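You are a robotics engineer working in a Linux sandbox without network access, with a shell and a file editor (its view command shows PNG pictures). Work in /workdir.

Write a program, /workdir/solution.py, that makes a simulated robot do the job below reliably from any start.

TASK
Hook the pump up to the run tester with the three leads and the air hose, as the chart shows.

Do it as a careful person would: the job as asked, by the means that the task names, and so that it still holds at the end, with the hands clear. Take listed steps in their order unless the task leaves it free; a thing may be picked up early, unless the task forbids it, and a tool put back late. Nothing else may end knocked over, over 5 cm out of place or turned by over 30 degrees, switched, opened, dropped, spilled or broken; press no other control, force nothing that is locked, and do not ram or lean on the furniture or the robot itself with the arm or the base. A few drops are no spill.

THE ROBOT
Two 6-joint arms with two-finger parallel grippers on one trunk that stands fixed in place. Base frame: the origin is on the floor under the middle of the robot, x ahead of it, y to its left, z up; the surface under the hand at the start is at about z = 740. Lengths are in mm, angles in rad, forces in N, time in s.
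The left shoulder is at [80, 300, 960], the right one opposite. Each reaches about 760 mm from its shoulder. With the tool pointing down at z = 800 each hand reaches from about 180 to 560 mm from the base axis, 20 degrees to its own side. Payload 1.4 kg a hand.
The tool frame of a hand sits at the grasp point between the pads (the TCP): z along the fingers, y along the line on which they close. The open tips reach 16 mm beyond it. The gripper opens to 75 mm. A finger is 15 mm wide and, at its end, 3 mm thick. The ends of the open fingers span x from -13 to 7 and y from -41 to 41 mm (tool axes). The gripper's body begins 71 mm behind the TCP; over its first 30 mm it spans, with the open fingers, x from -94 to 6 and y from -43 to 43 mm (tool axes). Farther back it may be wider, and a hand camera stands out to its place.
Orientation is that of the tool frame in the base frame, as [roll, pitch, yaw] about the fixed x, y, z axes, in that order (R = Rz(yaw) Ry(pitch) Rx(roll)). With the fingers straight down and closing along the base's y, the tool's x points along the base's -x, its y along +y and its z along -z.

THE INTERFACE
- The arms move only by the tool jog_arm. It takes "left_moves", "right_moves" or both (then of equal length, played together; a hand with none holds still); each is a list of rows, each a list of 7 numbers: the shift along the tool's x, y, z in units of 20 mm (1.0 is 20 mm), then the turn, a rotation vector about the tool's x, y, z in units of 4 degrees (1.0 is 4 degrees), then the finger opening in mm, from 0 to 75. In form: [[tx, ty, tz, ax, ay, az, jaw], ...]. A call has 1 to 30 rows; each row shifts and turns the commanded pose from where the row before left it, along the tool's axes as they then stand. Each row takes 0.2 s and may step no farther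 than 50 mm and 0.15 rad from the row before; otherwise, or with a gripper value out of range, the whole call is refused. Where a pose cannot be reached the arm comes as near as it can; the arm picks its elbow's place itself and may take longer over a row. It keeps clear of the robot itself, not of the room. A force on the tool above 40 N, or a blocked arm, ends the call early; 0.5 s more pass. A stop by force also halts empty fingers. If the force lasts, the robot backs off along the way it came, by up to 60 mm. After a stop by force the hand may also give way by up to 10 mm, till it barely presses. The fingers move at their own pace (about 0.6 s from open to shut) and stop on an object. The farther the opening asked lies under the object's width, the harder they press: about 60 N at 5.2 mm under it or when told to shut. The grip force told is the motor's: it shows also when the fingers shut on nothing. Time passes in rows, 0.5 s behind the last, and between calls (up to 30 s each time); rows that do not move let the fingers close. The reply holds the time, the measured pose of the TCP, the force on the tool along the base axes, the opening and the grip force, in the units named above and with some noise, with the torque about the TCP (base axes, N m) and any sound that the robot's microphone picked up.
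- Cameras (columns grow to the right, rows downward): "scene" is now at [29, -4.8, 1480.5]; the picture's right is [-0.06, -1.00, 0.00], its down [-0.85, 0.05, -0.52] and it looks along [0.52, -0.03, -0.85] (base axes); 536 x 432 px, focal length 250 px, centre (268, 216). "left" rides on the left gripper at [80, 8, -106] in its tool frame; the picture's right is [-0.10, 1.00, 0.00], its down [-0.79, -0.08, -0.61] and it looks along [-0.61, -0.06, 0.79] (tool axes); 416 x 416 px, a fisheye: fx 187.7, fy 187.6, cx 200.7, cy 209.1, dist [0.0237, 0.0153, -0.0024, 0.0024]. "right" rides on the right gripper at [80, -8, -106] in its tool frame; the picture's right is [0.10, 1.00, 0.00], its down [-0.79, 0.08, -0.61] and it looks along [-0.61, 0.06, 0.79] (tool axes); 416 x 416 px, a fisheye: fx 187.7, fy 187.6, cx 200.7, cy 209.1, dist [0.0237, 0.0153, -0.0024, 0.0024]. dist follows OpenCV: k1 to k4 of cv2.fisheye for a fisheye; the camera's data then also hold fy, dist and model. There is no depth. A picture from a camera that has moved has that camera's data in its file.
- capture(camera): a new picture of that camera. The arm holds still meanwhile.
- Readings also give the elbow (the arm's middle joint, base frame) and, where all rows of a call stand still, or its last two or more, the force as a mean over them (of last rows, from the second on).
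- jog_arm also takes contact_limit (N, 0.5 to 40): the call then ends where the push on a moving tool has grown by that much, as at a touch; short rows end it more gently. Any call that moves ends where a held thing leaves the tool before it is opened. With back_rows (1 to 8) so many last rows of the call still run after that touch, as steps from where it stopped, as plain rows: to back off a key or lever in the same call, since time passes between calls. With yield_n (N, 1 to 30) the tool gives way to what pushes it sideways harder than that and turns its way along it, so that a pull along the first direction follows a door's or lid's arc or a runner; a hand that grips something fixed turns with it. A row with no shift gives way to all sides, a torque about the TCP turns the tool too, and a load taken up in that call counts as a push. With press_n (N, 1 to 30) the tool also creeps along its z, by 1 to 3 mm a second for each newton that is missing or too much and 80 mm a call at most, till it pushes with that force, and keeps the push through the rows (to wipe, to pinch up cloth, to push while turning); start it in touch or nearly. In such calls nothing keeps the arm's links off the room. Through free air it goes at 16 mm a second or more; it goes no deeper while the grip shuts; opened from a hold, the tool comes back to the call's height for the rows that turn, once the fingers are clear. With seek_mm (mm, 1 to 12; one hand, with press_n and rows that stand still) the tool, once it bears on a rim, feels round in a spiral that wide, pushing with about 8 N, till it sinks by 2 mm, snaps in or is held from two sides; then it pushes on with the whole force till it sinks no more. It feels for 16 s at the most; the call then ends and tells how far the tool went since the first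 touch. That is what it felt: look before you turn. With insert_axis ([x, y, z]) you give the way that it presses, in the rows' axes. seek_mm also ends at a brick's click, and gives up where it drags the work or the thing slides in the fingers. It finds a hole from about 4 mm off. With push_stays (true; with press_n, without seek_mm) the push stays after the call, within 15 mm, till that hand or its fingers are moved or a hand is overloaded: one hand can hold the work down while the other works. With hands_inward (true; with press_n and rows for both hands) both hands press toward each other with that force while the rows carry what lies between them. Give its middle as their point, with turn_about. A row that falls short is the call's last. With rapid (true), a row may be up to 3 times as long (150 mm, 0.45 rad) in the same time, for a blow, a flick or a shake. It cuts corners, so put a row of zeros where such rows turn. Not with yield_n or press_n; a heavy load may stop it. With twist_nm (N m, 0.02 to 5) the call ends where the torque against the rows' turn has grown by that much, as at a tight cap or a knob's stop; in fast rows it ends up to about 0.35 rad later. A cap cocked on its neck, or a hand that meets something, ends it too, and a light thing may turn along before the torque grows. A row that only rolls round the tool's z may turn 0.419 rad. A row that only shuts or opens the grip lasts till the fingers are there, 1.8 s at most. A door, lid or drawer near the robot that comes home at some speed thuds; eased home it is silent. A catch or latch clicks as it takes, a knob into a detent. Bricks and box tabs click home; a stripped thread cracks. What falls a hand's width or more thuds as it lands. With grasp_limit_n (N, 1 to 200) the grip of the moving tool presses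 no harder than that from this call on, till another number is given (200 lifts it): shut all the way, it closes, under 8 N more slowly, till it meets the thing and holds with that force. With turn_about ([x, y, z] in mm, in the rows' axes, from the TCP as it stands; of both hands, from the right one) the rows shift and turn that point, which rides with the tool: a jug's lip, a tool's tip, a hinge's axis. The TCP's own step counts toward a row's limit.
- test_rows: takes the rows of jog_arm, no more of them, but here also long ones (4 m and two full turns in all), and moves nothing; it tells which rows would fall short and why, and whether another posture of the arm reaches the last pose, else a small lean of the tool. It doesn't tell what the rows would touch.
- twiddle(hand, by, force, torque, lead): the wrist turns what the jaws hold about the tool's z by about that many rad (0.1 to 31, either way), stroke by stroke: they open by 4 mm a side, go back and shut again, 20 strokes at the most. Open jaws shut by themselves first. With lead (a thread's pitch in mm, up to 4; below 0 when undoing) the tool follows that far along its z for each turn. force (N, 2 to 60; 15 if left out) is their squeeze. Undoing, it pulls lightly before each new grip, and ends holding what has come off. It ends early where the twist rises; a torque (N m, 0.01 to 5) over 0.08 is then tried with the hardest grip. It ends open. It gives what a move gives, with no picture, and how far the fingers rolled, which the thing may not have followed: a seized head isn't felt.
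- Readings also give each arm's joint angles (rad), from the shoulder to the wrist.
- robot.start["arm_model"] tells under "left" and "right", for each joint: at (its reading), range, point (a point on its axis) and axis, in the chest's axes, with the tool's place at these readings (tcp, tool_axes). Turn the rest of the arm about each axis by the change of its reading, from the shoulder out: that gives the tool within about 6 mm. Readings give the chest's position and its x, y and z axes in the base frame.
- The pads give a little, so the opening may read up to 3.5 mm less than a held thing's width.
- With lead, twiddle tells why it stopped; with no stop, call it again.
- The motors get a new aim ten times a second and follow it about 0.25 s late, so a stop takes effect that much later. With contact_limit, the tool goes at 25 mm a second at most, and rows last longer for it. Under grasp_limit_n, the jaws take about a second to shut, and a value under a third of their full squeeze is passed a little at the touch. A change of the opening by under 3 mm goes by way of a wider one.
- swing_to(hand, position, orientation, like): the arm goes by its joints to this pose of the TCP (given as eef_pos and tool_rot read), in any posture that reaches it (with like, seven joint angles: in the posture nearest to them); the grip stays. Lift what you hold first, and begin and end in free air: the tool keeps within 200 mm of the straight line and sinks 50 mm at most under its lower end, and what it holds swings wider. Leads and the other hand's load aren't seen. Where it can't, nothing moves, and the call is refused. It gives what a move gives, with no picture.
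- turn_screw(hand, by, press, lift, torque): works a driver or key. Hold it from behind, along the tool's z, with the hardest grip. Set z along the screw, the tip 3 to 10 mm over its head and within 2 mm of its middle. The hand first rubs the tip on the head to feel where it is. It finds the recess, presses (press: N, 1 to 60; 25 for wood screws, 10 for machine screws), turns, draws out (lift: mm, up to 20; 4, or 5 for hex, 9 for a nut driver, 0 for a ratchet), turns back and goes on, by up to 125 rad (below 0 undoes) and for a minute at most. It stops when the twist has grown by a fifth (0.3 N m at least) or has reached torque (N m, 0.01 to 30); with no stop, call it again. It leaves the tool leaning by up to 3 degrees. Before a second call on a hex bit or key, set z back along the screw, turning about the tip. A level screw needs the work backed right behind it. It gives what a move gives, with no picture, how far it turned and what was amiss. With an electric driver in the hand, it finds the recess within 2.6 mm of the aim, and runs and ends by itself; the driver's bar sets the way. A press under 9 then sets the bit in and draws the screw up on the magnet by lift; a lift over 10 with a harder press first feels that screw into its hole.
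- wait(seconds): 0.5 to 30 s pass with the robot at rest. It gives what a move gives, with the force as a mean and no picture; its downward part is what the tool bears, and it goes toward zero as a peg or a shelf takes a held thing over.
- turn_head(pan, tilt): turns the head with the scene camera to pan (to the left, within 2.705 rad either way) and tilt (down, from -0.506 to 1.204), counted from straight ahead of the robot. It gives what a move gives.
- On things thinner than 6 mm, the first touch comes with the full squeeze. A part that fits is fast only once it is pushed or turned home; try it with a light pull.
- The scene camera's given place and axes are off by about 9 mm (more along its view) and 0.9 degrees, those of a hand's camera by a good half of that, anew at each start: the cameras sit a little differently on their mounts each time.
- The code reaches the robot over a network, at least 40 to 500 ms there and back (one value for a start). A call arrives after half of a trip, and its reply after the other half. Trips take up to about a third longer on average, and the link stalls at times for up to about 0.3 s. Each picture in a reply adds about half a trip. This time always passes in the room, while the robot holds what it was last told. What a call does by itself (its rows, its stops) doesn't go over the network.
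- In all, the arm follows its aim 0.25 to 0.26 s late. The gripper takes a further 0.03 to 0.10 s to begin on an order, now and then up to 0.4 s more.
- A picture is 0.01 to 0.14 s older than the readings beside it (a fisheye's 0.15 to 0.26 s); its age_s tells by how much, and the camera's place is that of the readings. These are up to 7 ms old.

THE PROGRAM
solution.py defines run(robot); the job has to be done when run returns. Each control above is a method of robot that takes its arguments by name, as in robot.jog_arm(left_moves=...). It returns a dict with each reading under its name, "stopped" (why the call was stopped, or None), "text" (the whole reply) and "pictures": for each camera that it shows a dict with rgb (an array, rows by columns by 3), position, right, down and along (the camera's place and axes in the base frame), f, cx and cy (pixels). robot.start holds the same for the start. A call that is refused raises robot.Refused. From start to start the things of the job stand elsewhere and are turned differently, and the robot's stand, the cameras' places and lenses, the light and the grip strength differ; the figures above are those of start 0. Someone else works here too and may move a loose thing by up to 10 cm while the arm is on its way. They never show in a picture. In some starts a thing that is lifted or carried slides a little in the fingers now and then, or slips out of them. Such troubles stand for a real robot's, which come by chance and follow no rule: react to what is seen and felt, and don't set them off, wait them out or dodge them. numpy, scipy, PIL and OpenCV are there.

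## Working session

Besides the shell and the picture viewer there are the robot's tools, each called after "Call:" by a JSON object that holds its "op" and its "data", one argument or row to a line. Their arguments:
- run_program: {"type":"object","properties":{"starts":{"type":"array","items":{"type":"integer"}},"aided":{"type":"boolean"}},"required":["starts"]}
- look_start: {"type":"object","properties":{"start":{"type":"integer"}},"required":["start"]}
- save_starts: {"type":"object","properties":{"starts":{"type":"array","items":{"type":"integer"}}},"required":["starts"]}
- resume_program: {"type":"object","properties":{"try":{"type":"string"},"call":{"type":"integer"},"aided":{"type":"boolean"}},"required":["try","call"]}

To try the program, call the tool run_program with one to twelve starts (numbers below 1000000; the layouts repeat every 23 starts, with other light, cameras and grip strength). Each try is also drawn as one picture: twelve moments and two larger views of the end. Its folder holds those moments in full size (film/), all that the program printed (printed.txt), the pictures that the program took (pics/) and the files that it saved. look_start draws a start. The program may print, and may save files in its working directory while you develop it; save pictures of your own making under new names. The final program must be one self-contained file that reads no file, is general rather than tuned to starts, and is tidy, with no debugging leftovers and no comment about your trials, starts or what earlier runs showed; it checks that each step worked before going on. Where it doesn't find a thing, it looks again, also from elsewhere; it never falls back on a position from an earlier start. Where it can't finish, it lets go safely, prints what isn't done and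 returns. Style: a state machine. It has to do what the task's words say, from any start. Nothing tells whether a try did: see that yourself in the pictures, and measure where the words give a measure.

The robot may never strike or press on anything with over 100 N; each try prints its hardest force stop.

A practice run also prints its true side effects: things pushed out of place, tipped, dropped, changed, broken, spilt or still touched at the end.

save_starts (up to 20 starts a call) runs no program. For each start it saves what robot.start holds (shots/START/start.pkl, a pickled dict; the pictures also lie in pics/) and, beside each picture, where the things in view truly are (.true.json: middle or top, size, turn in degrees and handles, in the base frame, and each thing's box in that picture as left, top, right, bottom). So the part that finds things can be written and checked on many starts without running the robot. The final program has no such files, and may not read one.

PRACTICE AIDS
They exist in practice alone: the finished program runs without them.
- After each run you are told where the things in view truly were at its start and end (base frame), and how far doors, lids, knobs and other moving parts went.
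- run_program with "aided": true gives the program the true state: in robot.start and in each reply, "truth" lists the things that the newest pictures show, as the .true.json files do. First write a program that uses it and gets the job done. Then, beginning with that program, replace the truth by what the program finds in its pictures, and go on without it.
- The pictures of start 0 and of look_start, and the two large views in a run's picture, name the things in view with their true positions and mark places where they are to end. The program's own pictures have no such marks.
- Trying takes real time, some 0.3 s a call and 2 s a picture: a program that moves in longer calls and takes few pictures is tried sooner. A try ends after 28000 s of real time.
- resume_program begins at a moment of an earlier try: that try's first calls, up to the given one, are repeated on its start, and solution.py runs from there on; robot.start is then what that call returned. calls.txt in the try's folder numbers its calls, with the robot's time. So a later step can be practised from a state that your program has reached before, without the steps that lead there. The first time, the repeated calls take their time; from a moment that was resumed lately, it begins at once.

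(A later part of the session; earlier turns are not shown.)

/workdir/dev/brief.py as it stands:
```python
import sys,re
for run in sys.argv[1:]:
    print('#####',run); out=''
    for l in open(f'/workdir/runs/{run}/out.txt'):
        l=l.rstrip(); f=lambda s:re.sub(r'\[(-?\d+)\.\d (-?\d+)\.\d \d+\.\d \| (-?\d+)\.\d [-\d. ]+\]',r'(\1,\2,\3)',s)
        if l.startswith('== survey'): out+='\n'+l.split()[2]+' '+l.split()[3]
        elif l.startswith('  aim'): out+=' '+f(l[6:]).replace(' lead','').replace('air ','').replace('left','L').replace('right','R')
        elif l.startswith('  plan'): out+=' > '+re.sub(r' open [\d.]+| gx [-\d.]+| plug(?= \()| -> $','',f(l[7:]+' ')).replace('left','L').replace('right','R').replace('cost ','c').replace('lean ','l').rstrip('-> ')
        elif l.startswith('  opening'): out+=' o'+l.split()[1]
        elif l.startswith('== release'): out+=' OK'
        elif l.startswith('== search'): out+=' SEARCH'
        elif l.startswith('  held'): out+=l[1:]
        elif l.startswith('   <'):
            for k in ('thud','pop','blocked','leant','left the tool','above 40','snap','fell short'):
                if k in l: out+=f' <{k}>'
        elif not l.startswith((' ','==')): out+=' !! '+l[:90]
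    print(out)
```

View /workdir/runs/011_start0/film.png

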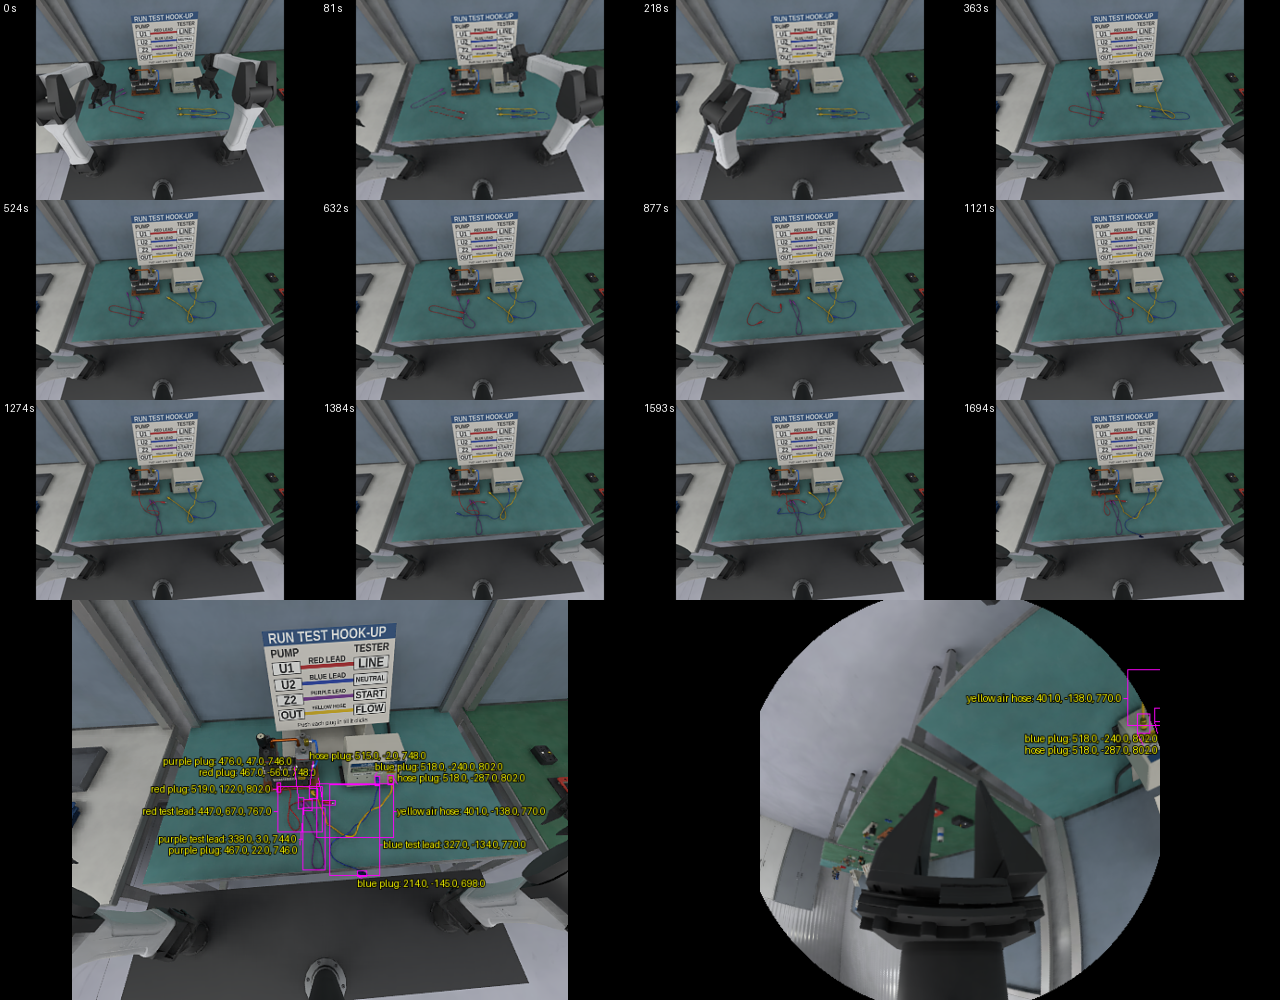

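```bash
cd /workdir && python3 dev/brief.py 011_start0 011_start1 011_start4 | cut -c1-220; grep -h "heard" runs/011_start0/out.txt | head -5
```

```text
##### 011_start0

#47 t=85 purple (597,259,-56) L > plug L c-6 (609,258,-62) l47 o10.5 !! insert: the plug does not go home
#131 t=228 purple (559,223,19) L !! inspect: the plug of the purple lead is gone
#137 t=245 hose (349,-151,89) R > plug R c-5 (336,-141,87) l47 o13.4 <snap> OK
#187 t=330 hose (395,-153,85) R > move R c35 (381,-151,84) l0 -> (390,-70,30) o0.0 <left the tool> !! lay_down: stopped in row 2 (right hand): the held thing left the tool; the commanded pose 
#200 t=357 hose (417,-157,79) R > move R c80 (406,-154,77) l0 -> (418,-70,30) o13.8
#216 t=392 hose (416,-76,73) R > move R c32 (406,-74,72) l0 -> (390,-35,30) o13.6
#233 t=428 hose (399,-50,82) R > move R c77 (390,-46,80) l0 -> (390,0,30) o13.7
#250 t=465 <thud> hose (494,-86,54) L !! inspect: no view of the plug
#252 t=471 hose (494,-86,54) L !! inspect: no view of the plug
#253 t=471 hose (494,-86,54) L !! inspect: no view of the plug
#254 t=471 hose (494,-86,53) L !! inspect: no view of the plug
#255 t=471 blue (371,-243,80) R > plug R c-6 (357,-233,80) l47 o10.9 <snap> OK
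#278 t=520 blue (327,-242,78) R > move R c50 (314,-231,76) l0 -> (390,-70,30) !! pick: the fingers came down on something
#291 t=546 blue (329,-242,73) R > move R c102 (315,-231,74) l0 -> (390,-70,30) !! pick: the fingers came down on something
#304 t=575 purple (559,223,19) L !! inspect: the plug of the purple lead is gone
#310 t=590 purple (559,222,18) L > move L c71 (566,222,17) l25 -> (474,70,30) o11.3
#326 t=626 purple (518,144,20) L > pull L c124 (526,145,20) l25 -> (418,0,30) o1.4
#344 t=669 purple (481,48,16) L !! inspect: the plug of the purple lead is gone
#351 t=693 purple (481,48,17) L !! inspect: the plug of the purple lead is gone
#359 t=720 red (376,91,-109) L > plug L c-6 (379,91,-110) l47 o10.8 !! insert: the plug does not go home
#428 t=840 red (335,104,-98) L > move L c35 (337,106,-97) l0 -> (334,245,-60) o11.0
#444 t=872 red (450,115,7) L > plug L c-6 (456,120,5) l47 o11.3 <snap> OK
#468 t=916 red (296,232,-114) L > move L c41 (298,238,-114) l0 -> (390,105,-30) o11.3
#485 t=953 red (383,99,-37) R > move R c35 (374,108,-39) l0 -> (418,-70,-30) o11.9
#502 t=987 red (434,-74,-33) R > plug R c-5 (424,-73,-36) l47 o10.6 !! insert: the plug does not go home
#580 t=1117 red (399,-113,-4) R > plug R c-6 (387,-112,-7) l47 o11.8 !! insert: the plug does not go home
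#643 t=1217 red (451,-62,-102) L !! inspect: the plug of the red lead is gone
#650 t=1238 red (451,-62,-102) L !! inspect: the plug of the red lead is gone
#658 t=1264 blue (329,-243,73) R > pull R c128 (317,-232,72) l0 -> (418,-105,30) o1.9
#674 t=1305 blue (448,-92,47) R > move R c77 (440,-93,46) l0 -> (390,-70,30) o11.0
#691 t=1344 blue (401,-65,47) L > move L c124 (402,-67,46) l0 -> (390,140,30) o10.9
#707 t=1380 blue (379,140,63) L > plug L c15 (380,141,62) l47 o10.6 <snap> <pop> !! insert: the plug does not go home
#776 t=1493 blue (420,104,-47) L > plug L c11 (423,104,-46) l47 o11.1 !! insert: the plug does not go home
#837 t=1590 blue (413,117,-27) L > move L c29 (414,117,-30) l0 -> (418,175,-30) o11.8
#852 t=1624 blue (413,117,-27) L SEARCH !! inspect: no view of the plug
#862 t=1647 hose (544,-101,35) R > pull R c127 (534,-99,32) l25 -> (446,140,30) o4.8 !! lay_down: the arm fell short !! recover: the arm fell short !! Not done: the red lead is not in LINE. !! Not done: the blue lead is 
##### 011_start1

#47 t=88 red (454,209,-100) L > move L c33 (465,204,-101) l0 -> (362,280,-60) o11.0
#63 t=121 red (346,277,-77) L > plug L c-4 (354,272,-80) l47 o11.1 <snap> OK
#87 t=171 red (403,220,-96) L > move L c35 (411,214,-97) l0 -> (390,105,-30) o11.3
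#102 t=206 red (374,107,-50) L > move L c31 (382,101,-51) l25 -> (446,70,-30) o10.8
#118 t=240 red (437,74,-39) L > move L c32 (445,72,-40) l47 -> (474,0,-30) o11.1
#135 t=279 red (471,-0,-37) R > plug R c-6 (458,3,-40) l47 o11.4 !! insert: the plug does not go home
#211 t=420 red (485,-80,-75) L !! inspect: no view of the plug
#213 t=426 purple (518,390,-48) L > plug L c-5 (534,383,-49) l47 o10.5 !! insert: the plug does not go home
#292 t=569 purple (440,398,-3) L > plug L c-5 (451,392,-6) l47 o11.3 <snap> OK
#326 t=627 purple (390,149,-55) L > move L c70 (399,143,-56) l25 -> (474,140,0) o10.8
#344 t=667 purple (466,141,-8) R !! inspect: no view of the plug
#346 t=672 hose (335,26,103) R > plug R c-5 (317,36,103) l47 o13.9 !! insert: the plug does not go home
#412 t=794 hose (344,94,64) R > plug R c-5 (329,102,63) l47 o13.6 <snap> <pop> <snap> <pop> !! insert: the plug does not go home
#486 t=926 red (485,-79,-75) R > move R c49 (472,-75,-77) l20 -> (390,70,-30) <leant> o11.0
#504 t=967 red (394,33,-48) R > move R c36 (381,38,-48) l0 -> (334,35,60) o11.6
#523 t=1017 purple (467,140,-12) R !! inspect: no view of the plug
#525 t=1022 purple (467,139,-13) R !! inspect: no view of the plug
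#526 t=1022 purple (467,140,-12) R !! inspect: no view of the plug
#527 t=1022 red (342,-17,-37) R > move R c34 (325,-8,-37) l20 -> (446,35,-30) o11.3
#543 t=1066 red (463,31,-10) R > plug R c40 (450,36,-11) l47 o11.0 !! insert: the plug does not go home
#619 t=1204 red (355,14,6) L > move R c32 (337,22,6) l25 -> (446,35,30) o10.6
#638 t=1252 red (462,34,29) R > move R c77 (449,38,32) l25 -> (334,35,60) o10.8
#655 t=1296 red (355,13,6) L > move R c77 (338,22,7) l25 -> (446,35,30) o10.5
#674 t=1344 red (460,32,30) R > plug R c85 (447,35,32) l47 o10.8 !! insert: the plug does not go home
#743 t=1470 red (356,14,6) L > move R c122 (339,24,7) l25 -> (446,35,30) o10.8
#762 t=1522 red (463,32,30) R > move R c122 (450,36,32) l25 -> (334,35,60) o10.9
#779 t=1570 red (359,18,10) R !! inspect: the plug of the red lead does not hold still
#794 t=1628 blue (375,-125,94) R > plug R c22 (360,-116,92) l47 o10.7 !! insert: the plug does not go home
#852 t=1733 blue (434,-113,17) L !! inspect: no view of the plug
#854 t=1739 blue (434,-113,17) L !! inspect: no view of the plug
#855 t=1739 blue (434,-113,17) L !! inspect: no view of the plug
#856 t=1739 blue (434,-113,17) L !! inspect: no view of the plug
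#857 t=1739 hose (376,15,72) R > plug R c-3 (361,23,72) l47 o13.6 <snap> OK
#886 t=1810 hose (376,15,72) R SEARCH !! inspect: no view of the plug
#892 t=1830 hose (531,-94,17) L SEARCH !! inspect: the plug of the air hose is gone
#901 t=1859 hose (374,-137,-177) R SEARCH !! inspect: the plug of the air hose is gone
#910 t=1885 purple (467,138,-13) R !! inspect: no view of the plug
#912 t=1889 purple (467,138,-13) R !! inspect: no view of the plug
#913 t=1889 purple (467,138,-13) R !! inspect: no view of the plug
#914 t=1889 red (355,-4,-35) R > move R c166 (339,5,-34) l20 -> (446,0,-30) o10.6
#930 t=1936 red (465,-1,-7) L > move L c33 (471,-6,-8) l47 -> (390,-35,0) o10.9
#948 t=1985 red (384,-33,-19) R > plug R c-6 (366,-24,-20) l47 o10.7 <snap> OK
#972 t=2030 hose (443,-104,-168) R !! inspect: the plug of the air hose is gone
#979 t=2053 hose (423,-100,15) L !! inspect: the plug of the air hose is gone
#987 t=2077 hose (443,-98,179) R !! inspect: the plug of the air hose is gone
#995 t=2102 blue (429,-130,61) R > plug R c-6 (413,-124,61) l47 o11.0 !! insert: the plug does not go home
#1068 t=2232 blue (438,-35,32) L > move L c28 (427,-17,27) l20 -> (418,35,30) !! pick: the fingers shut to 0.0 mm
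#1081 t=2263 blue (438,-35,32) L > plug L c40 (429,-21,25) l47 !! pick: the fingers shut to 0.0 mm
#1096 t=2303 purple (467,138,-14) R !! inspect: no view of the plug
#1098 t=2309 blue (439,-35,30) L > plug L c84 (429,-20,24) l47 !! pick: the fingers shut to 0.0 mm
#1110 t=2341 hose (386,-105,-15) R !! inspect: the plug of the air hose is gone
#1116 t=2360 hose (386,-105,-15) R !! Not done: the blue lead is not in U2. !! Not done: the blue lead is not in NEUTRAL. !! Not done: the purple lead is not in START. !! Not done: the air hose is not in OUT. !! real 525
##### 011_start4

#49 t=96 red (366,106,-113) L > plug L c-5 (374,104,-112) l47 <leant> <blocked> <leant> !! pick: stopped in row 2 (left hand): the arm was blocked; the commanded pose is now the mea <leant> <leant>
#58 t=117 red (325,123,-112) L > plug L c-1 (329,118,-113) l47 o10.7 <snap> OK
#85 t=174 red (366,105,-115) L > move L c36 (374,104,-113) l0 -> (390,0,-30) o10.7
#102 t=210 red (381,-4,-54) R > move R c31 (384,-8,-55) l20 -> (390,-70,-30) o11.0
#121 t=252 red (382,-78,-59) R > move R c31 (384,-79,-58) l20 -> (418,-175,-60) o11.1
#137 t=291 red (411,-175,-78) R > move R c31 (411,-174,-80) l0 -> (390,-245,-60) o10.7
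#155 t=332 red (381,-240,-93) R > move R c39 (380,-235,-94) l20 -> (446,-35,-30) o11.0
#172 t=373 red (454,-32,-7) R > plug R c-6 (453,-35,-9) l47 o10.9 !! insert: the plug does not go home
#240 t=492 purple (368,222,-93) L > plug L c1 (371,215,-95) l47 o10.6 <snap> OK
#266 t=544 purple (446,230,-7) L > move L c39 (450,226,-8) l47 -> (446,0,0) o10.5
#283 t=586 purple (438,-6,-9) L > move L c32 (442,-4,-9) l47 -> (446,-70,-30) o11.0
#300 t=627 purple (443,-75,-37) L > move L c33 (445,-75,-40) l47 -> (418,-175,-30) o11.6
#319 t=673 purple (412,-182,-42) R > plug R c-5 (410,-180,-43) l47 o11.0 !! insert: the plug does not go home
#402 t=822 purple (415,-255,-63) R > plug R c-6 (413,-251,-63) l47 o10.8 <snap> <pop> <snap> OK
#462 t=929 hose (287,-100,86) R > plug R c-5 (290,-93,85) l47 o13.7 <snap> OK
#492 t=986 hose (334,-106,88) R > move R c38 (336,-98,88) l25 -> (418,0,30) o13.9
#508 t=1022 hose (257,-175,169) R !! inspect: the plug of the air hose is gone
#514 t=1038 hose (256,-175,169) R !! inspect: the plug of the air hose is gone
#520 t=1051 red (426,-112,-6) R > plug R c-6 (424,-114,-5) l47 o11.2 <snap> OK
#546 t=1098 hose (407,-43,70) L > pull L c137 (416,-38,64) l-25 -> (334,175,60) !! pick: the fingers came down on something
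#560 t=1132 hose (407,-43,70) L > move L c169 (416,-39,64) l0 -> (390,175,60) !! pick: the fingers came down on something
#575 t=1167 hose (413,-46,63) L > pull L c182 (415,-48,62) l-25 -> (362,175,60) !! pick: the fingers came down on something
#590 t=1202 blue (290,-170,105) R > plug R c18 (292,-166,103) l47 o10.9 <snap> OK
#624 t=1268 blue (245,-179,80) R > move R c42 (248,-173,81) l0 -> (334,-140,-60) o11.0
#640 t=1308 blue (336,-138,-57) L > plug L c-5 (344,-138,-57) l47 o11.3 <snap> OK
#663 t=1355 hose (402,-99,78) R > move R c93 (402,-100,68) l25 -> (390,175,60) !! pick: the fingers came down on something
#677 t=1390 hose (413,-101,61) R > pull R c191 (411,-103,59) l0 -> (390,-280,-60) o4.3
#693 t=1434 hose (462,-257,-16) R > pull R c146 (453,-209,42) l0 -> (334,70,-60) o4.8 !! lay_down: the arm fell short !! recover: the arm fell short !! Not done: the air hose is not in OUT. !! real 2623 calls 715 pics 87
   < 184 jog_arm {} ['heard: snap', 'stops so far: 1, the hardest at 40 N']
   < 251 jog_arm {} ['heard: thud', 'stops so far: 1, the hardest at 40 N']
   < 275 jog_arm {} ['heard: snap', 'stops so far: 1, the hardest at 40 N']
   < 465 jog_arm {} ['heard: snap', 'stops so far: 1, the hardest at 40 N']
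   < 749 jog_arm {} ['heard: snap', 'stops so far: 1, the hardest at 40 N']
```

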